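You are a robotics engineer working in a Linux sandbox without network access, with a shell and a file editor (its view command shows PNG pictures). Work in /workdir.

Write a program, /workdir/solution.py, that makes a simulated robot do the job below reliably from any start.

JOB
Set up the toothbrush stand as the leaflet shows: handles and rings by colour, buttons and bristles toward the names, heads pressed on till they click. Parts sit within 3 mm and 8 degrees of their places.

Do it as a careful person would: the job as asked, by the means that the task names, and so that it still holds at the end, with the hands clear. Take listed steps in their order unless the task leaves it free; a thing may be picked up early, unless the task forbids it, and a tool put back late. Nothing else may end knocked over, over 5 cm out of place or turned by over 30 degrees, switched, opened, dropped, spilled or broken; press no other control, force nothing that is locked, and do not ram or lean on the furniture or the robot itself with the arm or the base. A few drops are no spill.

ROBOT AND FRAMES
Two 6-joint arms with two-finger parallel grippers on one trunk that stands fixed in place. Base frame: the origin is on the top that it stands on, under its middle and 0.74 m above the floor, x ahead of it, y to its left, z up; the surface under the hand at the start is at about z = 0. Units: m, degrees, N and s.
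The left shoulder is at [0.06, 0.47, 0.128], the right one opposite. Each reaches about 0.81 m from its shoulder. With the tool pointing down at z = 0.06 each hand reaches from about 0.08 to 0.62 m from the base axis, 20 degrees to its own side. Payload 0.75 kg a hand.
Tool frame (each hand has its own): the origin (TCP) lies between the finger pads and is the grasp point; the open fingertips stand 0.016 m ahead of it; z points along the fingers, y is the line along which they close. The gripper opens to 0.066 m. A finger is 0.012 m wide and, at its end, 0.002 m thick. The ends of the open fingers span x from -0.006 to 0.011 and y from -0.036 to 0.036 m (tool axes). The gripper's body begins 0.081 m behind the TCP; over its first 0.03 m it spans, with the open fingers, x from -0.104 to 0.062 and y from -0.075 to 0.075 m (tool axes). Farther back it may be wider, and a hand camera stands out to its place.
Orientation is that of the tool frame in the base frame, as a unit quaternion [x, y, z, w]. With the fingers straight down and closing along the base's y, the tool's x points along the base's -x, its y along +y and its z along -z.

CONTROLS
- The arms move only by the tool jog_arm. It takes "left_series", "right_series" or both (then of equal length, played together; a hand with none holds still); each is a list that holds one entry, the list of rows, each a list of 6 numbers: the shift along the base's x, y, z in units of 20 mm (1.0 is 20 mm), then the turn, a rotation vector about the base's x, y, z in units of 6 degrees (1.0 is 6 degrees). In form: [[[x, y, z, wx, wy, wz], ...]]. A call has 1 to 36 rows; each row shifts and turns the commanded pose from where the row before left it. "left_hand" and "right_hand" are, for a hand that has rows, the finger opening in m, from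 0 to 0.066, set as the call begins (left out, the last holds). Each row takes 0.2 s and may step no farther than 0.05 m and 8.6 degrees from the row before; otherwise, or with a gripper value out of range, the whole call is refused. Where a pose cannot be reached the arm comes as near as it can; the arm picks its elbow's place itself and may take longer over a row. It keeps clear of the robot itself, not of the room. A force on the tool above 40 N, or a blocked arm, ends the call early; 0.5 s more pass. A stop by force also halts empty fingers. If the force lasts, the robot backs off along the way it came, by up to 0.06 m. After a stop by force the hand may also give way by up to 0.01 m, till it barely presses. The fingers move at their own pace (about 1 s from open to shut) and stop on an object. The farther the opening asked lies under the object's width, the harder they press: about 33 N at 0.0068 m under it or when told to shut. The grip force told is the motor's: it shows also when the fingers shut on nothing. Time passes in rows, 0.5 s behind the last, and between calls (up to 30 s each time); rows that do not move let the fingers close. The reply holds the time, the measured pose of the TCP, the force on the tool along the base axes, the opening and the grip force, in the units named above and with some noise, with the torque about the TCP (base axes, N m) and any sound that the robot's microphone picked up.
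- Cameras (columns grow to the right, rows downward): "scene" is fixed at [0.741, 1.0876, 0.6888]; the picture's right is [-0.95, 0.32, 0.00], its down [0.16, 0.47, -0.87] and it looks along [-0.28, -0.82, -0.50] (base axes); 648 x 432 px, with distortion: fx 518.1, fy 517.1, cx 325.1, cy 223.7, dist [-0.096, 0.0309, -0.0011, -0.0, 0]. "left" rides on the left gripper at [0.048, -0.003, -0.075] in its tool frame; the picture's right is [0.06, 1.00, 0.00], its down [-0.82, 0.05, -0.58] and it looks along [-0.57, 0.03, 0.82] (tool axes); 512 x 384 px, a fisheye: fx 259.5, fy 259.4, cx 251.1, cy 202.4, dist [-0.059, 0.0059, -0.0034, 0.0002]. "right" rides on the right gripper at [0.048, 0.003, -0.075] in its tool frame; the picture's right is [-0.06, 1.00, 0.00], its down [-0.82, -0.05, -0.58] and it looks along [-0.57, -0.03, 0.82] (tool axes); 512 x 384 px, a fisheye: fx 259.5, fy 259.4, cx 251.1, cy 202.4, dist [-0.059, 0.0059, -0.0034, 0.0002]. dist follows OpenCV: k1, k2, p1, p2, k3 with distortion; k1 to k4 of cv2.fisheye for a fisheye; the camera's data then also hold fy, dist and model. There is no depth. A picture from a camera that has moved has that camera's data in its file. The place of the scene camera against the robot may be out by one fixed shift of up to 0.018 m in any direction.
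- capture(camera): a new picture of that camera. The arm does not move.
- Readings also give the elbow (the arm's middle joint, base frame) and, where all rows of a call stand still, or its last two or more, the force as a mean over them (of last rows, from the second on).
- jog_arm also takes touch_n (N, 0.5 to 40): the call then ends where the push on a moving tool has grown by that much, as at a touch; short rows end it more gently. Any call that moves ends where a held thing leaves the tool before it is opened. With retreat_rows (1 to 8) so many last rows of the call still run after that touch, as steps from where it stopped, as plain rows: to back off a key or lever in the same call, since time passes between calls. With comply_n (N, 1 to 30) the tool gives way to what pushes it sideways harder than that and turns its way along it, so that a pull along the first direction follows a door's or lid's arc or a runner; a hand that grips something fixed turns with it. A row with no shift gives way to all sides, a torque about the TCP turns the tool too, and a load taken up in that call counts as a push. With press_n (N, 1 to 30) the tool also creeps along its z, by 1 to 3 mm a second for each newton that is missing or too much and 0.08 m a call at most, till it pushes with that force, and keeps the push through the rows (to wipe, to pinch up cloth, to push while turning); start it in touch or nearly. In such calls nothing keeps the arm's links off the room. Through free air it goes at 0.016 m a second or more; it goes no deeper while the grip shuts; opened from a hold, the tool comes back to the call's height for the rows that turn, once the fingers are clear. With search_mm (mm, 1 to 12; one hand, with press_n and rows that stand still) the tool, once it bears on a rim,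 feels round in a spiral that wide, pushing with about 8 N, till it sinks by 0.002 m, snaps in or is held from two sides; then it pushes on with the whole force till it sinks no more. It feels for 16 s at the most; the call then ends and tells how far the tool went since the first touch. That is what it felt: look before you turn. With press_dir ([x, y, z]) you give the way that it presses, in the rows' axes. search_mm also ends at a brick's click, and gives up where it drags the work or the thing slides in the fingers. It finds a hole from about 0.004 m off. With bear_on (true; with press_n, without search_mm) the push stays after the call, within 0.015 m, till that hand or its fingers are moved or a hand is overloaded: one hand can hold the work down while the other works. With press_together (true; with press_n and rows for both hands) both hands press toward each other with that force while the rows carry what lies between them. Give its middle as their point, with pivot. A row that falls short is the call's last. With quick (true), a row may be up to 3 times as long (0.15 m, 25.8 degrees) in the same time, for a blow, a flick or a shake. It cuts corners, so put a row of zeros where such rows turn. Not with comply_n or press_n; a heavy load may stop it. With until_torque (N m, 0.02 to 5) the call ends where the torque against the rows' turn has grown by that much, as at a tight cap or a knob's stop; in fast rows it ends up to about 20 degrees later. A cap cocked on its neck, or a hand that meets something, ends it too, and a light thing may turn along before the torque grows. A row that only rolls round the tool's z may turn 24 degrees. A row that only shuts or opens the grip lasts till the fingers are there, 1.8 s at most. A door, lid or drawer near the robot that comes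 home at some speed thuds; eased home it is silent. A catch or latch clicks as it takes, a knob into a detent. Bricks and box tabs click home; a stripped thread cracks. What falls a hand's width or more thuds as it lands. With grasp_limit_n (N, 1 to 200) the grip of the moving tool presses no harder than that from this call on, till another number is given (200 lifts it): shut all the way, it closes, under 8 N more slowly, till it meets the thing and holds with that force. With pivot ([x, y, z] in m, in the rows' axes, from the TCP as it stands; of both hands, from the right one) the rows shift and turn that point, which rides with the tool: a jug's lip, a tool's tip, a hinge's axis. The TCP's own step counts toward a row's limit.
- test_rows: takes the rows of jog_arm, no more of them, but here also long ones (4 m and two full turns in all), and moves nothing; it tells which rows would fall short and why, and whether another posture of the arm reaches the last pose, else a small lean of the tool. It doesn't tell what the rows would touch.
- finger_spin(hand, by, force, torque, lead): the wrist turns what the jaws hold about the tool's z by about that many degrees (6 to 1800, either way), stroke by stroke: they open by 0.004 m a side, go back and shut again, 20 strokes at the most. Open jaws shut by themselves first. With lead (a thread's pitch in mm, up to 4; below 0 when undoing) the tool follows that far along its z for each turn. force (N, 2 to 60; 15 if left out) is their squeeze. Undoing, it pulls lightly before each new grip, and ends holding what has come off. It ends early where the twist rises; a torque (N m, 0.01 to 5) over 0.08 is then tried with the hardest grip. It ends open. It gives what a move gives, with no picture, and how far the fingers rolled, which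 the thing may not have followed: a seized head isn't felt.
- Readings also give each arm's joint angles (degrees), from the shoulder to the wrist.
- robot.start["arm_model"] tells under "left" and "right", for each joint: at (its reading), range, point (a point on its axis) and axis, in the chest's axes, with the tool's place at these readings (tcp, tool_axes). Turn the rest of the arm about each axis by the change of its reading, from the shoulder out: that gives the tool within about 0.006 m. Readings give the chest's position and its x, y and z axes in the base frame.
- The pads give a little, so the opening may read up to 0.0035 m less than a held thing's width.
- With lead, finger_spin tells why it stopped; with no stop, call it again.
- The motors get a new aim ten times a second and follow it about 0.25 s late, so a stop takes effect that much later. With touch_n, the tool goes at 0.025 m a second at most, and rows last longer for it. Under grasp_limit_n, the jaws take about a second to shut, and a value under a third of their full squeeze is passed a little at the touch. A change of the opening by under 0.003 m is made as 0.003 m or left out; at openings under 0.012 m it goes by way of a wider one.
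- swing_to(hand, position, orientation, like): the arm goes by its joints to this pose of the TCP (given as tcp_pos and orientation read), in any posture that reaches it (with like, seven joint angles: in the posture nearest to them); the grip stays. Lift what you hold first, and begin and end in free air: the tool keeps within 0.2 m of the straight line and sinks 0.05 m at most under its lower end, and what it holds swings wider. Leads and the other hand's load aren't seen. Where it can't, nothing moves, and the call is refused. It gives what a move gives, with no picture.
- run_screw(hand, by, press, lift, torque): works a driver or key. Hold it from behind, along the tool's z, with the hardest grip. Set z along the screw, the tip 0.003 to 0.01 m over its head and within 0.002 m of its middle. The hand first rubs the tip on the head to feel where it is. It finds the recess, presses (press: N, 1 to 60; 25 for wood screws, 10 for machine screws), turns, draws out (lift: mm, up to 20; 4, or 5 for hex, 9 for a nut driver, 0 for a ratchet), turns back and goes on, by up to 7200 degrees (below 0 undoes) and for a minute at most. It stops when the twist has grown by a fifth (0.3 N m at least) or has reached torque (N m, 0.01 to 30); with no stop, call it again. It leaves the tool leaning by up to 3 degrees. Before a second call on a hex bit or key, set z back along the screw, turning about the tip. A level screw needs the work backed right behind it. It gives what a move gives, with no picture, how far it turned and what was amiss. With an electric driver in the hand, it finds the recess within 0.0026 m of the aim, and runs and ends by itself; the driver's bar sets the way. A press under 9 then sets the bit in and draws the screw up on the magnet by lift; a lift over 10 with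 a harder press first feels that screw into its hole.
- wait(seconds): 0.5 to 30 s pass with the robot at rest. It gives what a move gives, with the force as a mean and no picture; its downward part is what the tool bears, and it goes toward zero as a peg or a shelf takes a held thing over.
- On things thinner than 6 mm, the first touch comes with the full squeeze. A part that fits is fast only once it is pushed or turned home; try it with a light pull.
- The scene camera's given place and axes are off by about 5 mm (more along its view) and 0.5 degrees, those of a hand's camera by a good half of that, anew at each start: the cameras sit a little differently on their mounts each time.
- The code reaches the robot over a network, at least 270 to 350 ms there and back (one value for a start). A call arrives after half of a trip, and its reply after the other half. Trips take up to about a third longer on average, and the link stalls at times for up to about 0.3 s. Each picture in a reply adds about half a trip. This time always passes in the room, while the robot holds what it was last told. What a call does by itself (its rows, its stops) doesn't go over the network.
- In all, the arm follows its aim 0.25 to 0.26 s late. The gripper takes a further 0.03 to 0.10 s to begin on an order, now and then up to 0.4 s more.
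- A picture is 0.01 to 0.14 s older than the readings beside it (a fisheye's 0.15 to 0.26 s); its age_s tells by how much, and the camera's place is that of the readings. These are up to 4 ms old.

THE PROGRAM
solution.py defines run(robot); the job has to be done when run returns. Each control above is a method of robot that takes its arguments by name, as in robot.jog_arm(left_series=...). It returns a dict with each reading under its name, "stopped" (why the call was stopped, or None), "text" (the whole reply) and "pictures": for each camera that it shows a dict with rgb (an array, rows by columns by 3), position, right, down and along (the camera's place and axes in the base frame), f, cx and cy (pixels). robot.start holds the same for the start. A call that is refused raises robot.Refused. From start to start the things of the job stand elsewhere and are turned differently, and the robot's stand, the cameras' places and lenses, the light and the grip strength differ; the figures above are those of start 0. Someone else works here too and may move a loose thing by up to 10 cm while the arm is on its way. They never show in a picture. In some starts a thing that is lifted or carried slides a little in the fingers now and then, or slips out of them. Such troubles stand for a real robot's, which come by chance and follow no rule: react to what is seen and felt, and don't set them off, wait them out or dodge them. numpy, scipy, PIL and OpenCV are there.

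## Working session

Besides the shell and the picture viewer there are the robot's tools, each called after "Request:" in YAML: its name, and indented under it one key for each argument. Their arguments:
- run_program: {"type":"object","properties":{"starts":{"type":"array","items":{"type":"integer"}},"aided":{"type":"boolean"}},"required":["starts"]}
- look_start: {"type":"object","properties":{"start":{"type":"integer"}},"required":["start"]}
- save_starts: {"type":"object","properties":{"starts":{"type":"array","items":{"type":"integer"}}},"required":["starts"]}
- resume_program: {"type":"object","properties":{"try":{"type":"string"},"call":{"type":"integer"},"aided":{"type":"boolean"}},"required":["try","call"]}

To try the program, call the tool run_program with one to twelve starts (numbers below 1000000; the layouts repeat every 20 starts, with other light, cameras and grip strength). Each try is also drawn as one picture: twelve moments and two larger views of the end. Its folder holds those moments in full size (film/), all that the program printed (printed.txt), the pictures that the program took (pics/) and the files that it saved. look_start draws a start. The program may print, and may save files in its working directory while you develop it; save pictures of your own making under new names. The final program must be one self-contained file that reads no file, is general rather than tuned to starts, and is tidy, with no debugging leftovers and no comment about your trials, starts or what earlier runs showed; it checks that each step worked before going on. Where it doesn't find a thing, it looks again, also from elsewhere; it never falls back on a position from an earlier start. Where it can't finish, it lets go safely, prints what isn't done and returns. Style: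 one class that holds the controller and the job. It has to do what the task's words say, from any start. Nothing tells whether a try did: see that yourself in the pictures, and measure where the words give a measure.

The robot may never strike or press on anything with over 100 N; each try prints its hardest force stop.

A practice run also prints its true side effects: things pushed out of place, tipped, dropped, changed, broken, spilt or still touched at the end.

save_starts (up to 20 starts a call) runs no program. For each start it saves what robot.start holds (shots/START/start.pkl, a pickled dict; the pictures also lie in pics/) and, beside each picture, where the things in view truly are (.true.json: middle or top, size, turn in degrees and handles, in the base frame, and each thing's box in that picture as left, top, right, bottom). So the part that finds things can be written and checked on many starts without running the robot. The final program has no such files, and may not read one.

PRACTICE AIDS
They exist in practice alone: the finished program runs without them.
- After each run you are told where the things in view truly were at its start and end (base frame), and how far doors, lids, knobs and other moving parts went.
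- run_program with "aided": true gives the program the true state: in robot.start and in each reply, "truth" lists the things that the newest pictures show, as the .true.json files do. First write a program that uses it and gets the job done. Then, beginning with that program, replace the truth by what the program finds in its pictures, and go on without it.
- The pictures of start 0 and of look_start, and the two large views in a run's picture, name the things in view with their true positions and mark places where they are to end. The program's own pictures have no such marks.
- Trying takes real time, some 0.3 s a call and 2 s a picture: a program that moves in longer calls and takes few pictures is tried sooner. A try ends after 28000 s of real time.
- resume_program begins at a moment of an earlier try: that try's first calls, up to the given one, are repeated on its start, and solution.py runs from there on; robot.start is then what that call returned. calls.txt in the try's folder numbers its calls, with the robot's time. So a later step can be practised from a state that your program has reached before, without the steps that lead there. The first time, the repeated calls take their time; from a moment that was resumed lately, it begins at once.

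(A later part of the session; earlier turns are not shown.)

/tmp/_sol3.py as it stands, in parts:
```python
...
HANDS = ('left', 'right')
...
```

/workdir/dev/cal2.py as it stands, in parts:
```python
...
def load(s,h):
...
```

```bash
cd /workdir && cat src/30_filter.py
```

```text
# ---------------------------------------------------------------- the controller and the job

FAR = 9.0
FITTED, THERE, HIDDEN, GONE = 'fitted', 'there', 'hidden', 'gone'
OFFSETS, FLEX, MOUNT, WANDER = slice(0, 6), slice(6, 9), slice(9, 15), slice(15, 21)
FLEXING = [1, 2, 4]
WANDER_SPREAD = np.array([0.0004] * 3 + [0.15 * DEG] * 3)
ARM_SPREAD = np.r_[np.array([1.5, 0.8, 0.8, 3, 2.5, 1.5]) * DEG, np.array([0.05, 0.2, 0.4]) * DEG,
                   [0.004] * 3, [0.35 * DEG] * 3, WANDER_SPREAD]
SAG = np.array([0, 0.13, 0.16, 0.6, 0.5, 0]) * DEG
FRICTION = np.array([0.29, 0.1, 0.45, 0.08, 0.1, 0.36]) * DEG
FRICTION_PER_LOAD = np.array([0, 0.075, 0, 0.2, 0, 0]) * DEG
JOINT_SETS = (np.arange(1, 64)[:, None] >> np.arange(6) & 1).astype(bool)
PARKED = np.array([0, -25, 75, 0, 100, 0]) * DEG
# How far the hand sweeps for a turn of each joint, and how high it may be lifted at the two ends of a way.
SWEEP = np.array([0.5, 0.5, 0.35, 0.12, 0.15, 0.06])
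LIFTS = ((0, 0), (0.05, 0), (0, 0.05), (0.05, 0.05), (0.12, 0.05), (0.05, 0.12), (0.12, 0.12), (0.2, 0.1), (0.1, 0.2),
         (0.2, 0.2), (0.28, 0.28))
HEIGHTS = {'leaflet': 0.275, 'stand': 0.04, 'block': 0.04, 'board': 0.04, 'cup': 0.08, 'handle': 0.16, 'ring': 0.02, 'head': 0.095}
SLIDE_ON_TABLE = np.array([0.002, 0.002, 0.0001, 0.0005, 0.0005, 1.2 * DEG])
SLIDE_IN_SEAT = np.array([0.0007, 0.0007, 0.0015, DEG, DEG, DEG])
SLACK_IN_STAND = {'handle': (0.7,), 'cup': (1, 3, 6)}
SLIDE_IN_HAND = np.array([0.0007, 0.0003, 0.0007, DEG, 1.5 * DEG, DEG])
SLIDE_UNSEEN = np.array([0.002, 0.0002, 0.002, 0.3 * DEG, 4 * DEG, 0.3 * DEG])
SLIDE_IN_GRASP = np.array([0.0003, 0.003, 0.0003, 1.5 * DEG, 0.8 * DEG, 1.5 * DEG])
SLIDE_IN_RELEASE = np.array([0.0003, 0.0003, 0.0012, 0.5 * DEG, 0.5 * DEG, 4 * DEG])
JOSTLE = np.array([0.0002, 0.0002, 0.0003, 0.3 * DEG, 0.3 * DEG, 2 * DEG])
BASES = np.array([[0.0, -0.59], [0.15, 0.59]])


class ToothbrushJob:
    """Holds the robot, what is known of the table, and the steps of the job.

    One Kalman filter holds the poses of all things together with what is wrong in the readings of
    the arms and in the places of the cameras. Every picture is fitted with the known outlines and
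    fed to it, so the arms grow more exact as the work goes on.
    """

    def __init__(self, robot):
        self.robot = robot
        self.reading = robot.start
        self.covariance = np.zeros((0, 0))
        self.things = []
        self.table = np.array([[-0.35, -0.59], [0.75, 0.59]])
        self.ceiling, self.overhang = HEIGHTS['leaflet'], 0.04
        self.random = np.random.default_rng(0)
        self.arms = {hand: self.new_arm(hand) for hand in HANDS}
        for hand in HANDS:
            self.guess_aim(hand)
        self.scene = Record(error=np.zeros(6), slot=self.new_slot([0.009] * 3 + [0.6 * DEG] * 3), blues=[], light=4.9)
        self.stand, self.leaflet, self.board, self.block, self.cup = map(
            self.new_thing, ('stand', 'leaflet', 'board', 'block', 'cup'))
        self.handles, self.rings = ([self.new_thing(kind, colour) for colour in COLOURS] for kind in ('handle', 'ring'))
        self.heads = [self.new_thing('head') for _ in COLOURS]
        for part, seat in zip(self.handles + [self.cup], SEATS['stand']):
            part.holder, part.seat = self.stand, seat
        for ring, handle in zip(self.rings, self.handles):
            ring.holder, ring.seat = handle, SHOULDER_Z * UP
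        self.views, self.given_up, self.setbacks = [], [], 0

    # ------------------------------------------------------------ the filter

    def new_slot(self, spread):
        n = len(self.covariance)
        self.covariance = np.pad(self.covariance, (0, len(spread)))
        self.covariance[n:, n:] = np.diag(np.square(spread))
        return slice(n, n + len(spread))

    def new_arm(self, hand):
        read = self.read_pose(hand)
        q = self.read_joints(hand)
        return Record(error=np.zeros(21), slot=self.new_slot(ARM_SPREAD), q=q,
                      mount=inverse(read) @ self.given_pose(self.robot.start['pictures'][hand]),
                      aim=None, lag=None, doubt=None, opening=self.reading[hand + '_gripper_width'],
                      pictured=None, view=None, load=None, trail=[], barred=[], blues=[], light=4.9)

    def new_thing(self, kind, colour=None):
        thing = Record(slot=self.new_slot(np.zeros(6)), name=f'{colour} {kind}' if colour else kind, kind=kind,
                       hue=colour or HUE_OF[kind], T=pose(-UP), hand=None, base=None, lost=True, fits=0, facing=0,
                       verdict=HIDDEN, missed=0, steady=0, excused=False, rest=None, relay=None, holder=None, seat=None,
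                       clicked=False, unsure=False, tries=0, failures=0)
        self.things.append(thing)
        return thing

    def reset(self, thing, T, spread, base=None):
        """Gives a thing a new resting pose, tied to that of its base if it has one."""
        thing.T, thing.hand, thing.base, thing.lost, thing.missed = T, None, base, False, 0
        self.covariance[thing.slot, :] = self.covariance[:, thing.slot] = 0
        if base:
            tie = lever(T[:3, 3] - base.T[:3, 3])
            self.covariance[thing.slot, :] = tie @ self.covariance[base.slot, :]
            self.covariance[:, thing.slot] = self.covariance[:, base.slot] @ tie.T
        self.loosen(thing, spread)

    def attach(self, part, hand, grip):
        """Notes that a part now rides with a tool, whose pads have drawn its point grip to their middle."""
        tool, change = self.tool(hand), np.eye(len(self.covariance))
        change[part.slot] -= lever(part.T[:3, 3] - tool[:3, 3]) @ self.tool_slope(hand)
        change[part.slot] = np.kron(np.eye(2), tool[:3, :3].T) @ change[part.slot]
        self.covariance = change @ self.covariance @ change.T
        part.rest, part.T, part.hand, part.base = part.T, inverse(tool) @ part.T, hand, None
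        self.arms[hand].load, part.unsure, part.tries = part, part.kind == 'head', 0
        rocking = by_stem(part.kind, inverse(part.T))
        self.loosen(part, SLIDE_IN_GRASP * [1, 1, 1, 1 + rocking, 1 + rocking, 1 + rocking])
        H, spread = np.zeros((2, len(self.covariance))), np.array([0.0002, (0.5 + 4 * rocking) * DEG])
        H[:, part.slot] = lever(part.T[:3, :3] @ grip)[1], np.r_[0, 0, 0, np.cross(part.T[:3, 2], [0, 1, 0])]
        self.correct(H / spread[:, None], -np.array([carry(part.T, grip)[1], part.T[1, 2]]) / spread)

    def relocate(self, thing, T, spread, base):
        """Notes that a thing has come to rest at T, and all that sits on it with it."""
        moved = T @ inverse(thing.rest if thing.hand else thing.T)
        self.reset(thing, T, spread, base)
        for rider in self.riders(thing)[1:]:
            self.reset(rider, moved @ rider.T, [0.001] * 3 + [DEG] * 3, rider.base)

    def riders(self, thing):
        """A thing and all that sits on it."""
        return [thing] + [rider for other in self.things if other.base is thing for rider in self.riders(other)]

    def bases(self, thing):
        """All that a thing sits on, from the top down."""
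        return [thing.base] + self.bases(thing.base) if thing.base else []

    def loosen(self, thing, spread):
        """Doubts the pose of a thing along with those of its riders; a held thing turns about the pads."""
        ties = np.zeros((len(self.covariance), 6))
        for rider in [thing] if thing.hand else self.riders(thing):
            ties[rider.slot] = lever(rider.T[:3, 3] - (PAD if thing.hand else thing.T[:3, 3])) * spread
        self.covariance += ties @ ties.T
        thing.steady = 0

    def correct(self, H, miss):
        """Takes in measurements that are scaled to a spread of one."""
        PH = self.covariance @ H.T
        gain = np.linalg.solve(H @ PH + np.eye(len(miss)), PH.T).T
        step = gain @ miss
        self.covariance = self.covariance - gain @ PH.T
        self.covariance = (self.covariance + self.covariance.T) / 2
        for owner in (*self.arms.values(), self.scene):
            owner.error = owner.error + step[owner.slot]
        for thing in self.things:
            thing.T = nudged(thing.T, step[thing.slot])

    def joint_error(self, hand, q):
        error = self.arms[hand].error
        total = error[OFFSETS].copy()
        total[FLEXING] += error[FLEX] * self.flex_load(hand, q)
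        return total

    @staticmethod
    def flex_load(hand, q):
        return weight_torque(hand, q)[FLEXING] - [8.0, 4.3, 0.0]

    def true_joints(self, hand, q=None):
        q = self.arms[hand].q if q is None else q
        return q + self.joint_error(hand, q)

    def tool(self, hand, q=None):
        """Where the tool truly is, now or at the joint readings q."""
        return nudged(forward(hand, self.true_joints(hand, q)), self.arms[hand].error[WANDER])

    def tool_slope(self, hand, q=None):
        """How the tool's true pose changes with the filter's state."""
        arm = self.arms[hand]
        q = arm.q if q is None else q
        J = jacobian(hand, self.true_joints(hand, q))
        slope = np.zeros((6, len(self.covariance)))
        slope[:, arm.slot] = np.hstack([J, J[:, FLEXING] * self.flex_load(hand, q), np.zeros((6, 6)), np.eye(6)])
        return slope

    def mount(self, hand):
        """The camera's pose in the tool's frame."""
        return nudged(self.arms[hand].mount, self.arms[hand].error[MOUNT])

    def where(self, thing):
        return self.tool(thing.hand) @ thing.T if thing.hand else thing.T

    def thing_slope(self, thing):
        slope = np.zeros((6, len(self.covariance)))
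        if thing.hand:
            tool = self.tool(thing.hand)
            slope = lever(tool[:3, :3] @ thing.T[:3, 3]) @ self.tool_slope(thing.hand)
        if thing.slot:
            slope[:, thing.slot] = np.kron(np.eye(2), tool[:3, :3]) if thing.hand else np.eye(6)
        return slope

    def aim_view(self, view):
        """Sets the view's pose from the filter and returns how it changes with the state."""
        if view.name == 'scene':
            view.T = nudged(view.given, self.scene.error)
            slope = np.zeros((6, len(self.covariance)))
            slope[:, self.scene.slot] = np.eye(6)
            return slope
        arm, q = self.arms[view.name], view.stances[view.name][0]
        tool = self.tool(view.name, q)
        view.T = tool @ self.mount(view.name)
        slope = lever(view.T[:3, 3] - tool[:3, 3]) @ self.tool_slope(view.name, q)
        slope[:, arm.slot][:, MOUNT] = np.kron(np.eye(2), tool[:3, :3])
        return slope

    def seeming_slope(self, view, thing):
        """How the pose in which a view shows a thing changes with the state."""
        camera = self.aim_view(view)
        return self.thing_slope(thing) - lever(self.where(thing)[:3, 3] - view.T[:3, 3]) @ camera

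    def seeming_doubt(self, view, thing):
        slope = self.seeming_slope(view, thing)
        return slope @ self.covariance @ slope.T

    # ------------------------------------------------------------ readings and pictures

    def read_pose(self, hand):
        return pose(self.reading[hand + '_tcp_pos'], Rotation.from_quat(self.reading[hand + '_orientation']).as_matrix())

    def read_joints(self, hand):
        q = np.array(self.reading[hand + '_joint angles'])[[0, 1, 3, 4, 5, 6]] * JOINT_SIGNS[hand] * DEG
        weight = np.array([1e4] * 3 + [1e3] * 3)
        A = np.vstack([jacobian(hand, q) * weight[:, None], 2e3 * np.eye(6)])
        miss = np.r_[gap(forward(hand, q), self.read_pose(hand)) * weight, np.zeros(6)]
        return q + np.linalg.lstsq(A, miss, rcond=None)[0]

    def take_reading(self, reply):
        self.reading = reply
        clicked = any(sound in str(reply.get('heard')) for sound in ('snap', 'click'))
        for hand, arm in self.arms.items():
            arm.q, arm.opening = self.read_joints(hand), reply[hand + '_gripper_width']
            head = arm.load
            if clicked and head and head.kind == 'head' and not head.clicked and self.engaged(head, 0.015):
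                head.clicked, head.rest = True, self.where(head)

    @staticmethod
    def given_pose(picture):
        axes = np.array([picture['right'], picture['down'], picture['along']], float).T
        return pose(picture['position'], Rotation.from_matrix(axes).as_matrix())

    def capture(self, camera):
        view = self.new_view(camera, self.robot.capture(camera=camera)['pictures'][camera])
        self.views = self.views[-13:] + [view]
        return view

    def new_view(self, camera, picture):
        view = Record(name=camera, image=np.asarray(picture['rgb'], np.float32), given=self.given_pose(picture),
                      focal=np.array([picture['f'], picture.get('fy', picture['f'])]),
                      centre=np.array([picture['cx'], picture['cy']]), fisheye=picture.get('model') == 'fisheye',
                      dist=np.array(picture.get('dist', np.zeros(5)), float), veto=False)
        if camera in self.arms:
            arm = self.arms[camera]
            arm.q = joints_near(camera, view.given @ inverse(arm.mount), arm.q, 0.01)
            kept = 0 if arm.pictured is None else np.exp(-np.linalg.norm(arm.q - arm.pictured) / 0.4 - 0.02)
            wander = np.arange(len(self.covariance))[arm.slot][WANDER]
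            arm.error[WANDER] *= kept
            self.covariance[wander, :] *= kept
            self.covariance[:, wander] *= kept
            self.covariance[wander, wander] += (1 - kept ** 2) * WANDER_SPREAD ** 2
            arm.pictured = arm.q
            arm.view = view
        view.stances = {hand: (arm.q, arm.opening) for hand, arm in self.arms.items()}
        self.aim_view(view)
        height, width = view.image.shape[:2]
        view.grid = rays(view, np.stack(np.meshgrid(np.arange(1.5, width, 4), np.arange(1.5, height, 4)), -1)) @ view.T[:3, :3]
        self.mask_robot(view)
        self.sort_colours(view)
        return view

    def hand_mask(self, view, opening):
        """Pixels of a hand's camera that show its fingers or nothing."""
        rim = (cv2.blur(view.image.max(2), (5, 5)) < 12).astype(np.uint8)
        labels = cv2.connectedComponents(rim)[1]
        mask = rim * np.isin(labels, labels[[0, 0, -1, -1], [0, -1, 0, -1]])
        tool = view.T @ inverse(self.mount(view.name))
        for hull in FINGER_HULLS:
            for side in (-1, 1):
                self.draw_hull(mask, view, carry(tool, (hull + [0, opening / 2, 0]) * [1, side, 1]))
        return mask

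    def mask_robot(self, view):
        """Finds the pixels that show the robot or nothing, and how far off it is there."""
        depth = np.full(view.image.shape[:2], FAR, np.float32)
        balls = np.vstack([POST_BALLS] + [part for hand, (q, opening) in view.stances.items()
                                          for part in self.robot_balls(hand, q, opening)[2 * (hand == view.name):]])
        near = np.linalg.norm(balls[:, :3] - view.T[:3, 3], axis=1) - balls[:, 3]
        self.draw_balls(depth, view, balls[np.argsort(-near)], -np.sort(-near))
        if view.name in self.arms:
            depth[self.hand_mask(view, view.stances[view.name][1]) > 0] = 0
        depth[:2] = depth[-2:] = depth[:, :2] = depth[:, -2:] = 0
        view.depth = cv2.erode(depth, np.ones((5, 5), np.uint8))
        view.blocked = (view.depth < FAR).astype(np.uint8)

    @staticmethod
    def draw_hull(mask, view, corners):
        t = np.linspace(0, 1, 4)[:, None, None, None]
        uv = project(view, (corners[:, None] * t + corners * (1 - t)).reshape(-1, 3))
        cv2.fillConvexPoly(mask, cv2.convexHull(np.round(uv * 8).astype(np.int32)), 1, shift=3)

    @staticmethod
    def solid_depth(view, corners):
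        """How far off a large convex solid is at each pixel, by way of a coarse grid of rays."""
        planes = ConvexHull(carry(inverse(view.T), corners)).equations
        slope = view.grid @ planes[:, :3].T
        meets = -planes[:, 3] / np.where(slope == 0, 1e-9, slope)
        enters = np.where(slope < 0, meets, 0).max(-1).clip(0)
        depth = np.where(enters < np.where(slope > 0, meets, FAR).min(-1), enters, FAR)
        return cv2.resize(depth, view.image.shape[1::-1], interpolation=cv2.INTER_NEAREST)

    @staticmethod
    def draw_balls(mask, view, balls, values=1.0):
        local = carry(inverse(view.T), balls[:, :3])
        distance = np.linalg.norm(local, axis=1)
        ahead = local[:, 2] > (0.15 if view.fisheye else 0.6) * distance
        rows = np.c_[pixels(view, local), np.minimum(balls[:, 3] / distance * view.focal[0], 400), values + 0 * distance]
        for u, v, radius, value in rows[ahead]:
            cv2.circle(mask, (int(u * 8), int(v * 8)), int(radius * 8.6), value, -1, shift=3)

    def robot_balls(self, hand, q, opening):
        """The gripper, the forearm, the upper arm and the base of an arm, at the joint readings q."""
        balls = tool_balls(opening)
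        upper, fore = (np.c_[links, np.full(len(links), LINK_RADIUS)] for links in arm_balls(hand, self.true_joints(hand, q)))
        return np.c_[carry(self.tool(hand, q), balls[:, :3]), balls[:, 3]], fore, upper, BASE_BALLS + np.r_[SHOULDER[hand], 0]

    def balls_of(self, thing):
        balls = PART_BALLS.get(thing.kind, PEG_BALLS)
        return np.c_[carry(self.where(thing), balls[:, :3]), balls[:, 3]]

    def hidden_mask(self, view, thing, skip=()):
        """Pixels where something may stand in front of this thing."""
        reach = self.depth_of(view, thing)
        mask = (view.depth < reach).astype(np.uint8)
        for other in self.things:
            if other is thing or other.lost or other in skip:
                continue
            if other.kind in PART_BALLS and (thing.kind in SLABS or self.in_front(view, other, thing)):
                self.draw_balls(mask, view, self.balls_of(other))
            elif other.kind == 'leaflet' and (reach < FAR or self.in_front(view, other, thing)):
                mask |= self.solid_depth(view, carry(other.T, LEAFLET_BULK)) < reach
        return mask

    # ------------------------------------------------------------ fitting outlines

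    def fit(self, view, thing, T, prior, start=None):
        """Fits a thing's outline to the edges in a view, from near pose T whose covariance is prior."""
        blocked = self.hidden_mask(view, thing) if thing.slot else np.zeros_like(view.blocked)
        firm = np.zeros((7, 7))
        firm[:6, :6], firm[6, 6] = np.linalg.inv(prior + 1e-10 * np.eye(6)), (0.7 if thing.hand == view.name and thing.kind == 'head' else 0.2) ** -2
        x = np.r_[np.zeros(6) if start is None else start, 0]
        for reach in (7, 5, 4, 3, 2, 2):
            now = nudged(T, x[:6])
            eye = carry(inverse(now), view.T[:3, 3])
            if thing.slot:
                step = 2.5 * np.linalg.norm(eye) / view.focal[0]
                points, along, outward, kinds = outline(thing.kind, eye, step)
            else:
                points, along, outward, kinds = finger_outline(self.arms[thing.hand].opening)
            points, along, outward = carry(now, points), along @ now[:3, :3].T, outward @ now[:3, :3].T
            uv = project(view, points)
            slope = (project(view, points[:, None] + 1e-5 * np.eye(3)) - uv[:, None]) / 1e-5
            normals = unit(np.einsum('ni,nij->nj', along, slope)[:, ::-1] * [1, -1])
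            pull = np.einsum('nij,nj->ni', slope, normals)
            sign = np.where((pull * outward).sum(1) < 0, -1, 1)[:, None]
            shown = (sample(1 - blocked.astype(np.float32), uv) > 0.9) & self.exposed(thing, points, view.T[:3, 3])
            if shown.sum() < 12:
                return None
            uv, normals, pull, kinds = uv[shown], (normals * sign)[shown], (pull * sign)[shown], kinds[shown]
            J = np.c_[pull, np.cross(points[shown] - now[:3, 3], pull), kinds > 0]
            miss, strength = find_edges(view.image, uv, normals, reach, (kinds == 3) * 1.0 - (kinds == 2))
            miss = miss - x[6] * J[:, 6]
            trust = np.clip(strength / 8 - 0.25, 0, 1) / 0.4 ** 2
            step = np.zeros(7)
            for _ in range(4):
                weight = trust / (1 + ((miss - J @ step) / (0.25 * reach)) ** 2) ** 2
                step = np.linalg.solve(J.T @ (J * weight[:, None]) + firm, J.T @ (weight * miss) - firm @ x)
            x = x + step
        miss = miss - J @ step
        info = J.T @ (J * weight[:, None])
        pulled = J.T @ (weight * (miss + J @ x))
        grow = info[:6, 6] / (info[6, 6] + firm[6, 6])
        good = (np.abs(miss) < 0.8) & (strength > 3)
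        return Record(nudge=x[:6], info=info[:6, :6] - np.outer(grow, info[6, :6]), pull=pulled[:6] - grow * pulled[6],
                      support=good.mean(), count=good.sum(), good=good, normals=normals)

    def exposed(self, thing, points, eye):
        """Which of these points of a thing are not sunk in a slab or hidden behind its edge."""
        free = np.ones(len(points), bool)
        for slab in self.things if thing.kind in PROFILES else ():
            if slab.kind in SLABS and not slab.lost:
                top = SLABS[slab.kind][2]
                low = points[:, 2] < top - 0.0015
                through = points + (eye - points) * ((top - points[:, 2]) / np.maximum(eye[2] - points[:, 2], 1e-3))[:, None]
                for place in (points, through):
                    free &= ~(low & (np.abs(carry(inverse(slab.T), place)[:, :2]) < SLABS[slab.kind][:2] / 2).all(1))
        return free

    def absorb(self, view, thing, fit, limit=None):
        """Feeds a fit to the filter, unless it is more at odds with it than limit."""
        slope = self.seeming_slope(view, thing)
        size = 0.02 * np.linalg.norm(fit.nudge[:3]) + 0.003 * np.linalg.norm(fit.nudge[3:])
        distance = np.linalg.norm(self.where(thing)[:3, 3] - view.T[:3, 3])
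        floor = np.square([0.0001 + 0.0004 * distance + size] * 3 + [0.06 * DEG + 5 * size] * 3)
        floor[3:] += (3 * DEG) ** 2 * (thing.kind == 'head' and thing.hand == view.name)
        axis = np.r_[0, 0, 0, self.where(thing)[:3, 2]] * (thing.kind == 'head')
        soften = np.linalg.inv(np.eye(6) + fit.info @ (np.diag(floor) + (15 * DEG) ** 2 * np.outer(axis, axis)))
        scale = np.array([1e-3] * 3 + [1e-2] * 3)
        values, vectors = np.linalg.eigh(soften @ fit.info * np.outer(scale, scale))
        root, vectors = np.sqrt(values[values > 1e-4]), vectors[:, values > 1e-4]
        H, miss = (vectors * root).T / scale @ slope, vectors.T @ (soften @ fit.pull * scale) / root
        fit.odds = miss @ np.linalg.solve(H @ self.covariance @ H.T + np.eye(len(miss)), miss)
        if limit and fit.odds > limit:
            return False
        # A hand sees what it holds alike every time, so that further pictures add nothing.
        if not (thing.slot and thing.hand == view.name and thing.steady > 1 and fit.odds < 10):
            self.correct(H, miss)
        thing.steady += 1
        self.aim_view(view)
        return True

    def fit_fingers(self, view):
        """Finds how the camera sits on its hand from the edges of the fingers."""
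        fingers = Record(kind='fingers', hand=view.name, T=np.eye(4), slot=None, steady=0)
        prior, tool = self.seeming_doubt(view, fingers), self.tool(view.name)
        unsure = np.trace(prior[:3, :3]) > 0.002 ** 2
        starts = [np.r_[tool[:3, :3] @ [x, y, z], 0, 0, 0] for x in (-0.004, 0, 0.004) for y in (-0.004, 0, 0.004)
                  for z in (-0.005, 0, 0.005)] if unsure else [None]
        fits = [fit for fit in (self.fit(view, fingers, tool, prior, start) for start in starts) if fit]
        best = max(fits, key=lambda fit: fit.count, default=None)
        found = bool(best) and best.support > 0.7 and self.absorb(view, fingers, best, 60)
        self.mask_robot(view)
        return found
```

```bash
cd /workdir && cat dev/sub.py dev/lib.py dev/build.sh dev/final.sh /tmp/v.py; ls runs | tail -30; df -h /workdir | tail -1; free -m
```

```text
def sub(f,a,b):
    f=f if f.startswith('/') else '/workdir/'+('' if '/' in f else 'src/')+f
    s=open(f).read(); assert s.count(a)==1,(f,s.count(a),a); open(f,'w').write(s.replace(a,b))
def between(f,a,b,new):
    f='/workdir/'+('' if '/' in f else 'src/')+f; s=open(f).read(); i=s.index(a); j=s.index(b,i+1) if b else len(s); open(f,'w').write(s[:i]+new+s[j:])
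import os,sys,pickle,json,glob,time
import numpy as np
_src=''.join(open(f).read() for f in sorted(glob.glob('/workdir/src/*.py')))+open('/workdir/dev/aid.py').read().replace("open('trace.txt', 'w')","sys.stdout")
_f='/tmp/_sol%d.py'%(hash(_src)%1000*0+os.getpid()%4); open(_f,'w').write(_src)
exec(compile(_src,_f,'exec'))
def start_of(i): return pickle.load(open(f'/workdir/shots/{i}/start.pkl','rb'))
def truth_of(i,cams=('scene','left','right')):
    out=[]
    for c in cams:
        for t in json.load(open(f'/workdir/shots/{i}/pics/000_{c}.true.json'))['things']:
            if not any(t['name']==o['name'] and t['centre']==o['centre'] for o in out): out.append(t)
    return out
def job_of(i):
    class R: start=start_of(i); Refused=Exception
    return ToothbrushJob(R)
def save(path,img): cv2.imwrite(path,np.clip(img,0,255).astype(np.uint8)[...,::-1])
def tile(ims,c):
    h=max(i.shape[0] for i in ims); w=max(i.shape[1] for i in ims)
    ims=[np.pad(i,((0,h-i.shape[0]),(0,w-i.shape[1]),(0,0))) for i in ims]
    ims+= [np.zeros_like(ims[0])]*(-len(ims)%c)
    return np.vstack([np.hstack(ims[k:k+c]) for k in range(0,len(ims),c)])
def label(im,s):
    im=np.ascontiguousarray(np.clip(im,0,255).astype(np.uint8)); cv2.putText(im,str(s),(3,13),0,.45,(255,255,0),1,cv2.LINE_AA); return im
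def shot_view(s):
    v=Record(name=s['cam'],image=s['image'].astype(np.float32),T=s['T'],focal=s['focal'],centre=s['centre'],dist=s['dist'],fisheye=s['fisheye'])
    v.blocked=np.zeros(v.image.shape[:2],np.uint8); v.depth=v.blocked+9.; return v
def zoom(v,c,half,z,pts=()):
    x0,y0=int(c[0]-half[0]),int(c[1]-half[1])
    M=np.array([[z,0,-x0*z+(z-1)/2],[0,z,-y0*z+(z-1)/2]],float)
    im=cv2.warpAffine(np.clip(v.image,0,255).astype(np.uint8),M,(int(2*half[0]*z),int(2*half[1]*z)),flags=cv2.INTER_CUBIC)
    for uv,col in pts:
        for p in np.reshape(uv,(-1,2)):
            q=M@np.r_[p,1]
            if np.abs(q).max()<5000: cv2.circle(im,(int(q[0]*8),int(q[1]*8)),8,col,-1,cv2.LINE_AA,3)
    return im
def outline_px(v,kind,T,px=2.5):
    eye=carry(inverse(T),v.T[:3,3]); return project(v,carry(T,outline(kind,eye,px*np.linalg.norm(eye)/v.focal[0])[0]))
def rect(v,T,half,z0,z1,res,grid=.005,facing=None):
    eye=carry(inverse(T),v.T[:3,3]); b=np.arctan2(eye[1],eye[0]) if facing is None else facing; side=np.array([-np.sin(b),np.cos(b),0])
    u=np.arange(-half,half,res); z=np.arange(z1,z0,-res)
    im=sample(v.image,project(v,carry(T,u[None,:,None]*side+z[:,None,None]*UP))); im=np.ascontiguousarray(np.clip(im*255/np.percentile(im,99.5),0,255).astype(np.uint8))
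    for k in np.arange(np.ceil(z0/grid),z1/grid):
        r=int(round((z1-k*grid)/res)); im[min(r,len(im)-1),::4]=(255,0,0)
        if k%2==0: cv2.putText(im,'%d'%round(k*grid*1e3),(0,r),0,.4,(255,255,0))
    for k in np.arange(-2,3): 
        c=int(round((half+k*grid)/res))
        if 0<=c<im.shape[1]: im[::4,c]=(255,0,0)
    return im
def shots(run): return pickle.load(open(f'/workdir/runs/{run}/log.pkl','rb'))['shots']
def fake_job(s):
    """a job whose arm stands as in this shot, with exact camera"""
    job=job_of(8); h=s['cam']; a=job.arms[h]; a.q=backward(h,s['tool']); a.opening=s['opening']; a.mount=inverse(s['tool'])@s['T']
    job.arms[HANDS[h=='left']].q=PARKED; job.covariance*=1e-3; T=s['T']
    v=job.new_view(h,dict(rgb=s['image'],position=T[:3,3],right=T[:3,0],down=T[:3,1],along=T[:3,2],f=s['focal'][0],fy=s['focal'][1],cx=s['centre'][0],cy=s['centre'][1],dist=s['dist'],model='fisheye'))
    return job,v
def kind_name(n): return n.split()[-1]
RECS=sorted(glob.glob('/workdir/runs/01[46]_start*/rec.pkl'))
def merged(lists):
    out=[]
    for L in lists:
        for t in L:
            if kind_of(t) and not any(t['name']==o['name'] and np.linalg.norm(np.subtract(t['centre'],o['centre']))<.01 for o in out): out.append(t)
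    return out
def layout_truth(i):
    L=[truth_of(k) for k in (i%20,i%20+40)]
    for f in RECS:
        if int(f.split('start')[1].split('/')[0])%20==i%20: d=pickle.load(open(f,'rb')); L+=[x['truth'] for x in d['rec']]
    return merged(L)
def rec_job(f):
    d=pickle.load(open(f,'rb'))
    class R: start=d['start']; Refused=Exception
    return ToothbrushJob(R),d['rec']
def replay(job,x):
    for h,(q,o) in x['stances'].items(): job.arms[h].q,job.arms[h].opening=q,o
    return job.new_view(x['cam'],x['picture'])
LT=pickle.load(open('/workdir/dev/layouts.pkl','rb'))
def true_things(i):
    j=job_of(8); j.things=[]; from_truth(j,LT[i%20]); return j.things
def err(t,T,i):
    c=carry(T,[0,0,LENGTH.get(t.kind,0)/2]); L=[o for o in true_things(i) if o.name==t.name]
    if not L: return 'tilt %.0f at %s (no truth)'%(tilt_of(T)/DEG,c.round(3))
    o=min(L,key=lambda o:np.linalg.norm((o.T[:3,3]-c)[:2])); y=wrap(yaw_of(T)-yaw_of(o.T))
    if t.kind in('block','board'): y=wrap(2*y)/2
    return '%.0fmm'%(np.linalg.norm((o.T[:3,3]-c)[:2])*1e3)+(' y%.0f'%(y/DEG) if t.kind not in PROFILES else ' t%.0f'%(tilt_of(T)/DEG)*int(tilt_of(T)>0))
def draw_things(job,v,z=1):
    pts=[]
    for t in job.things:
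        if t.lost: continue
        if t.kind=='leaflet': pts.append((project(v,carry(t.T,np.vstack([stroke(a,b,.01)[0] for a,b in zip(LEAFLET,np.roll(LEAFLET,1,0))]))),(255,0,0)))
        else: pts.append((outline_px(v,t.kind,job.where(t),4),(255,0,0) if t.kind in SLABS else (0,255,0)))
    h,w=v.image.shape[:2]; return zoom(v,(w/2,h/2),(w/2,h/2),z,pts)
def restore(run,n):
    """job and view at picture n of a run (state as it was just after the capture)"""
    S=pickle.load(open(f'/workdir/runs/{run}/states/{n:03d}.pkl','rb'))
    job=job_of(8); job.__dict__.update(S['state']); job.views=[]; job.overhang=.04; job.setbacks=0; [setattr(t,"relay",getattr(t,"relay",None)) for t in job.things]; [setattr(t,"steady",getattr(t,"steady",0)) for t in job.things]; [setattr(a,k,getattr(a,k,[])) for a in (*job.arms.values(),job.scene) for k in ("trail","barred","blues")]; [setattr(t,k,getattr(t,k,False)) for t in job.things for k in ("excused","unsure","tries","failures")]
    for a in job.arms.values(): a.view=None
    pic=dict(S['picture']); pic['rgb']=cv2.imdecode(pic['rgb'],1)
    v=job.new_view(S['cam'],pic); job.truth=S['truth']; return job,v
#!/bin/bash
# usage: dev/build.sh [extra files]  -> solution.py
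cd /workdir && cat src/*.py "$@" > solution.py && python3 -c "import ast;ast.parse(open('solution.py').read())" && wc -l solution.py
#!/bin/bash
# clean build -> solution.py
cd /workdir && cat src/*.py | grep -v '# DEV$' > solution.py && python3 -c "import ast;ast.parse(open('solution.py').read())" && wc -l solution.py
import sys; exec(open('/workdir/dev/lib.py').read())
run=sys.argv[1]; ims=[]
for n in sys.argv[2:]:
    job,v=restore(run,int(n)); ims.append(label(draw_things(job,v,1),n))
save('/tmp/v.png',tile(ims,min(3,len(ims))))
042_start189
042_start193
042_start206
042_start207
042_start209
042_start210
042_start213
042_start214
043_start220
043_start221
043_start222
043_start223
043_start224
043_start225
043_start228
043_start231
043_start232
043_start237
043_start238
043_start239
044_start222
044_start224
044_start225
044_start228
044_start231
044_start240
044_start242
044_start244
044_start245
044_start246
/dev/vda        252G   11G   71G  13% /
               total        used        free      shared  buff/cache   available
Mem:            3984         375        3179          13         686        3609
Swap:              0           0           0
```

```bash
cd /workdir && head -40 runs/044_start244/trace.txt | cut -c1-220; cat runs/044_start244/calls.txt | head -8 | cut -c1-300; cat dev/aid.py dev/trace.py | head -150
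```

```text
0 [0s] survey
SETBACK 4 the right arm did not arrive
4 [5s] recover
SETBACK 5 the right arm did not arrive
5 [6s] recover
SETBACK 6 the right arm did not arrive
6 [7s] recover
SETBACK 7 the right arm did not arrive
END 7 0 9s
1 1.9 s jog_arm
2 3.3 s jog_arm
3 5.4 s jog_arm
4 9.4 s jog_arm
5 11.8 s jog_arm
6 14.5 s jog_arm
7 17.1 s jog_arm


# ================= development only =================
import pickle, sys, time
np.set_printoptions(precision=4, suppress=True, linewidth=170)
class Tap:
    def __init__(s, robot):
        s.r = robot; s.start = robot.start; s.Refused = robot.Refused; s.log = []; s.truth = {}; s.note(robot.start); s.tag = ''
        if len(s.start.get('pictures') or {}) < 3:
            s.start = dict(robot.wait(seconds=.5)); s.start['pictures'] = {}; s.start['truth'] = []
            for c in ('scene', 'left', 'right'):
                r = robot.capture(camera=c); s.start['pictures'][c] = r['pictures'][c]
                s.start['truth'] += [t for t in r.get('truth', []) if not any(o['name'] == t['name'] and o['centre'] == t['centre'] for o in s.start['truth'])]
    def note(s, r):
        s.last_truth = r.get('truth', [])
    def __getattr__(s, name):
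        def f(**kw):
            r = getattr(s.r, name)(**kw); s.log.append((name, kw, {k: v for k, v in r.items() if k != 'pictures'}, s.tag))
            if 'truth' in r: s.note(r)
            if name == 'capture': s.picture = r['pictures'][kw['camera']]
            if name == 'jog_arm':
                extra = [l for l in r['text'].split('\n') if not l.startswith(('clock', 'left_', 'right_', 'chest', 'left joints allow', 'right joints allow', 'stops so far', 'hardest press'))]
                if extra: LOG('   TEXT', len(s.log), extra)
            return r
        return f
_logf = open('trace.txt', 'w')
def LOG(*a):
    print(*a, file=_logf, flush=True)
KIND = {'stand': 'stand', 'handle block': 'block', 'peg board': 'board', 'leaflet': 'leaflet', 'brush handle': 'handle', 'marker ring': 'ring', 'brush head': 'head', 'rinse cup': 'cup'}
def kind_of(t):
    return next((v for k, v in KIND.items() if t['name'].endswith(k)), None)
def from_truth(job, truth):
    for t in truth:
        k = kind_of(t)
        if not k: continue
        c = np.array(t['centre']); c[2] = t['foot_top_z'][0]; T = upright(c, t['yaw'] * DEG)
        if k == 'head': T = T @ pose([0, 0.0025, 0])
        job.reset(job.new_thing(k, t['name'].split()[0] if k in ('handle', 'ring') else None), T, [.0005, .0005, .0001, .001, .001, .006])
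    kinds = [t.kind for t in job.things]
    if 'block' not in kinds:
        H = [t for t in job.things if t.kind == 'handle']; P = np.array([t.T[:3, 3] for t in H]); d = np.linalg.svd(P - P.mean(0))[2][0]
        job.reset(job.new_thing('block'), upright(P.mean(0) * [1, 1, 0], np.arctan2(d[1], d[0]) + np.pi / 2), [.002] * 6)
    if 'board' not in kinds:
        H = [t for t in job.things if t.kind == 'head']; P = np.array([t.T[:3, 3] for t in H])
        job.reset(job.new_thing('board'), upright(P.mean(0) * [1, 1, 0], yaw_of(H[0].T)) @ pose([-0.028, 0, 0]), [.002] * 6)
def tr(job, name, near=None):
    L = [t for t in job.robot.last_truth if name in t['name']]
    if near is not None: L = sorted(L, key=lambda t: np.linalg.norm(np.array(t['centre']) - near))[:1]
    return [(t['centre'], t['yaw'], t['tilt'], t['foot_top_z']) for t in L]
MM = np.array([1e3, 1e3, 1e3, 57.3, 57.3, 57.3])


# ---- dev: tracing of the whole job
import functools, traceback, os, copy, resource
def _truth_for(job, thing):
    L = [t for t in job.robot.last_truth if kind_of(t) == thing.kind and (thing.kind not in ('handle', 'ring') or t['name'].startswith(thing.hue))]
    c = carry(job.where(thing), [0, 0, LENGTH.get(thing.kind, 0) / 2])
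    return min(L, key=lambda t: np.linalg.norm(np.array(t['centre']) - c), default=None), c
def _err(job, thing):
    t, c = _truth_for(job, thing); T = job.where(thing)
    if not t: return ''
    if thing.kind == 'head': c = carry(T, [0, -.0025, .04])
    if thing.kind in SLABS: c = carry(T, [0, 0, SLABS[thing.kind][2] / 2])
    if thing.kind == 'handle': c = carry(T, [0, 0, .074])
    if thing.kind == 'leaflet': c = c + .133 * UP
    s = 'e%s' % ((c - t['centre']) * 1e3).round().astype(int).tolist()
    if thing.kind in FACED + ('stand',): s += 'y%.0f' % (wrap(yaw_of(T) - t['yaw'] * DEG) / DEG)
    if t['tilt'] > 1 or tilt_of(T) > 2 * DEG: s += 't%.0f/%d' % (tilt_of(T) / DEG, t['tilt'])
    return s.replace(' ', '')
def _short(job, t): return (t.hue[0] if t.kind in ('handle', 'ring') else '') + t.kind[:4] + (str(job.heads.index(t)) if t.kind == 'head' else '') + '*' * bool(t.hand)
def _arg(job, a):
    if isinstance(a, str): return a
    if isinstance(a, Record) and hasattr(a, 'kind'): return _short(job, a)
    return ''
def _wrap(name, after=None):
    inner = getattr(ToothbrushJob, name)
    def f(job, *a, **k):
        if not after: LOG('%d [%ds] %s' % (len(job.robot.log), time.time() - _T0, name), *[_arg(job, x) for x in a])
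        r = inner(job, *a, **k)
        if after: after(job, r, *a, **k)
        return r
    setattr(ToothbrushJob, name, f)
_T0 = time.time(); _N = [0]
for _n in ('survey', 'calibrate', 'bring', 'study', 'pick', 'let_go', 'set_down', 'fit_in', 'feel_in', 'press_home', 'recover', 'put_aside', 'confirm'): _wrap(_n)
def _plan(job, p, part, *a, **k):
    LOG('   plan', _short(job, part), p.hand, 'final' if p.final else 'perch' if p.seated else 'relay %s' % p.target[:2, 3].round(3), 'pitch', round(np.arccos(np.clip(-p.G[2, 2], -1, 1)) / DEG * (-1 if p.G[2, 0] > 0 else 1)), 'w', p.width, 'worth %.2f' % p.worth)
_wrap('plan', _plan)
_wrap('find', lambda job, r, t, views, *a: LOG('   find', _short(job, t), r, len(views), 'score %.2f' % job._score, t.T[:3, 3].round(3), _err(job, t) if r else ''))
_wrap('search', lambda job, r, *a: setattr(job, '_score', r[1]))
def _facing(job, r, view, t, miss, spread): job._faces.append('%s:%+.0f~%.1f%s' % (_short(job, t), miss / DEG, spread / DEG, '' if r else '!'))
_wrap('take_facing', _facing)
_wrap('face_head', lambda job, r, views, h: LOG('   face_head %.2f' % r, _err(job, h)))
def _snap(job, camera):
    _N[0] += 1; os.makedirs('states', exist_ok=True)
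    arms = {h: Record(**{k: v for k, v in vars(a).items() if k != 'view'}) for h, a in job.arms.items()}
    S = {k: v for k, v in vars(job).items() if k not in ('robot', 'views', 'arms', 'reading')}; S['arms'] = arms; S['reading'] = {k: v for k, v in job.reading.items() if k != 'pictures'}
    pic = dict(job.robot.picture); pic['rgb'] = cv2.imencode('.png', np.asarray(pic['rgb']))[1]
    pickle.dump(dict(state=S, cam=camera, picture=pic, truth=job.robot.last_truth, call=len(job.robot.log)), open('states/%03d.pkl' % _N[0], 'wb'))
_wrap('capture', lambda job, v, camera: _snap(job, camera))
_track = ToothbrushJob.track
def _tracked(job, view, *wanted):
    job._faces = []
    for t in job.things: t.report = (); t.slid = None
    try: _track(job, view, *wanted)
    finally:
        out = []
        for t in job.things:
            if t.verdict != HIDDEN or t in wanted or t.hand:
                main = t in wanted or t.hand or t.kind == 'stand' or t.verdict == GONE
                rep = ','.join('%.2f' % x if i < 3 else '%d' % x for i, x in enumerate(t.report))
                out.append('%s:%s' % (_short(job, t), t.verdict[0].upper()) + ('(%s)%s' % (rep, _err(job, t)) if main else '') + ('q%.2f/%.2f' % t.slid if t.slid else ''))
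        LOG('   #%d %s' % (_N[0], view.name[0]), *out, *job._faces)
ToothbrushJob.track = _tracked
def _line(job, r, hand, T, point=PAD, step=0, force=0, touching=False, **k):
    part = job.arms[hand].load
    if touching and part and job.offset(part)[0] < .01:
        o = job.offset(part); LOG('      %d touch F%d aside %s above %.1f lean %.1f yaw %.1f miss %s' % (len(job.robot.log), force, (job.aside(part)[:2] * 1e3).round(1), o[1] * 1e3, o[2] / DEG, o[3] / DEG, (job.miss(hand, T, point) * 1e3).round(1)), job.reading[hand + '_ft_force'], job.reading[hand + '_gripper_width'])
_wrap('line', _line)
_wrap('fingers', lambda job, r, hand, w, *a: w == 0 and LOG('   shut', job.arms[hand].opening, job.reading[hand + '_finger_force']))
_study = ToothbrushJob.study
def _studied(job, part):
    _study(job, part); LOG('   in_place', _short(job, part), job.in_place(part), (np.array(job.offset(part)) * [1e3, 1e3, 57.3, 57.3]).round(1), part.facing, _err(job, part))
ToothbrushJob.study = _studied
class Abort(BaseException): pass
_SB = []
def _note(job, e):
    LOG('SETBACK', len(job.robot.log), e); _SB.append(str(e)[:40])
    if not isinstance(e, Setback): LOG(traceback.format_exc()); _SB.append('EXC')
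    if len(_SB) > MAX_SETBACKS: raise Abort
ToothbrushJob.note = _note
MAX_SETBACKS = 24
def run(robot):
    robot = Tap(robot); job = ToothbrushJob(robot); job._faces = []
    try: job.do_job()
    except Abort: print('aborted')
    except Exception:
        LOG(traceback.format_exc()); print(traceback.format_exc()[-300:])
    LOG('END', len(robot.log), _N[0], '%ds' % (time.time() - _T0)); print(len(robot.log), _N[0], '%ds' % (time.time() - _T0), '%dMB' % (resource.getrusage(0).ru_maxrss >> 10), _SB[:6])
    pickle.dump(robot.log, open('log.pkl', 'wb'))
def _touched(job, r, part, aim):
    T = job.where(part); E = upright((0, 0, 0), -yaw_of(T)) @ T; LOG('   touched', (np.array([-E[1, 2], E[0, 2]]) / DEG).round(1))
_wrap('touch_down', _touched); _wrap('rake')
```

```bash
cd /workdir && cat > /tmp/a.py <<'E'
exec(open('/workdir/dev/lib.py').read())
L=pickle.load(open('runs/044_start244/log.pkl','rb'))
for n,kw,r,_ in L[:5]:
    print(n,[k for k in kw], r['right_joint angles'], r['right_tcp_pos'], r['left_joint angles'])
print(L[3][2]['text'])
import glob
el=[]
for f in glob.glob('shots/*/start.pkl'):
    s=pickle.load(open(f,'rb'))
    for h in HANDS: el.append((s[h+'_joint angles'][3],f.split('/')[1],h,s[h+'_joint angles'],s[h+'_tcp_pos']))
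el.sort()
print(len(el))
for e in el[:8]: print(e)
for e in el[-3:]: print(e)
E
OMP_NUM_THREADS=1 python3 /tmp/a.py
```

```text
jog_arm ['left_series', 'grasp_limit_n', 'left_hand'] [64.6, 51.3, 0.0, 9.7, 0.1, 120.3, 64.0] [0.2864, 0.0082, 0.2147] [36.4, -8.2, 0.0, 78.2, 0.0, 111.0, 36.2]
jog_arm ['left_series'] [64.6, 51.3, 0.0, 9.7, 0.1, 120.3, 64.0] [0.2864, 0.0082, 0.2147] [36.4, -8.2, 0.0, 78.2, 0.0, 111.0, 36.2]
jog_arm ['right_series', 'grasp_limit_n', 'right_hand'] [64.6, 51.3, 0.0, 9.7, 0.1, 120.3, 64.0] [0.2864, 0.0082, 0.2147] [36.4, -8.2, 0.0, 78.2, 0.0, 111.0, 36.2]
jog_arm ['right_series'] [64.6, 44.3, 0.0, 1.9, 0.1, 114.5, 64.1] [0.2894, 0.013, 0.3202] [36.4, -8.2, 0.0, 78.2, 0.0, 111.0, 36.2]
jog_arm ['right_series'] [64.6, 42.3, 0.0, 1.9, 0.0, 110.5, 64.1] [0.2922, 0.018, 0.3449] [36.4, -8.2, 0.0, 78.2, 0.0, 111.0, 36.2]
clock: 9.4
left_tcp_pos: [0.2974, 0.2954, 0.3358]
left_orientation: [0.001, 1.0, 0.005, -0.007]
left_ft_force: [0.1, -1.7, -0.4]
left_mean force: [0.67, -0.74, 0.61]
left_ft_torque: [0.01, -0.01, 0.05]
left_gripper_width: 0.0661
left_finger_force: 0.0
left_joint angles: [36.4, -8.2, 0.0, 78.2, 0.0, 111.0, 36.2]
left_elbow: [0.0731, 0.4601, 0.4329]
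right_tcp_pos: [0.2894, 0.013, 0.3202]
right_orientation: [-0.004, 0.986, 0.151, 0.073]
right_ft_force: [0.0, -0.5, -4.1]
right_mean force: [0.1, 0.63, -3.57]
right_ft_torque: [-0.13, 0.06, -0.04]
right_gripper_width: 0.0661
right_finger_force: 0.0
right_joint angles: [64.6, 44.3, 0.0, 1.9, 0.1, 114.5, 64.1]
right_elbow: [0.1678, -0.242, 0.301]
right joints allow a turn about the tool's z of: [110.0, -240.0]
chest position: [-0.0, -0.0, 0.128]
chest axes: [[1.0, 0.0, 0.0], [0.0, 1.0, 0.0], [0.0, 0.0, 1.0]]
120
(13.9, '51', 'left', [64.5, 49.3, 0.0, 13.9, 0.1, 118.5, 64.0], [0.2869, -0.0068, 0.2143])
(15.4, '1002', 'right', [56.7, 48.5, 0.0, 15.4, 0.1, 117.5, 56.1], [0.3504, -0.028, 0.2143])
(22.7, '16', 'left', [64.4, 44.7, 0.0, 22.7, 0.1, 113.9, 63.8], [0.2872, -0.0041, 0.215])
(29.9, '2', 'right', [64.1, 41.0, 0.0, 29.9, 0.1, 110.6, 63.5], [0.2866, -0.002, 0.2143])
(30.5, '10', 'right', [56.3, 40.6, 0.0, 30.5, 0.0, 110.4, 55.7], [0.3484, -0.0382, 0.2151])
(31.1, '41', 'left', [56.0, 40.2, 0.0, 31.1, 0.0, 110.1, 55.5], [0.3498, 0.0402, 0.2155])
(31.6, '50', 'right', [64.1, 39.9, 0.0, 31.6, 0.1, 110.0, 63.4], [0.286, -0.0041, 0.2152])
(32.3, '44', 'right', [56.1, 39.6, 0.0, 32.3, 0.1, 109.5, 55.4], [0.3485, -0.0401, 0.2146])
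(102.0, '17', 'right', [-30.0, -16.6, 0.0, 102.0, -0.1, 95.7, -30.0], [0.2908, -0.6038, 0.2566])
(106.1, '11', 'right', [18.3, -25.1, 0.0, 106.1, -0.1, 100.1, 18.2], [0.2684, -0.4014, 0.2721])
(106.5, '1018', 'right', [-35.4, -16.8, 0.0, 106.5, -0.1, 91.5, -35.2], [0.2769, -0.6243, 0.2344])
```

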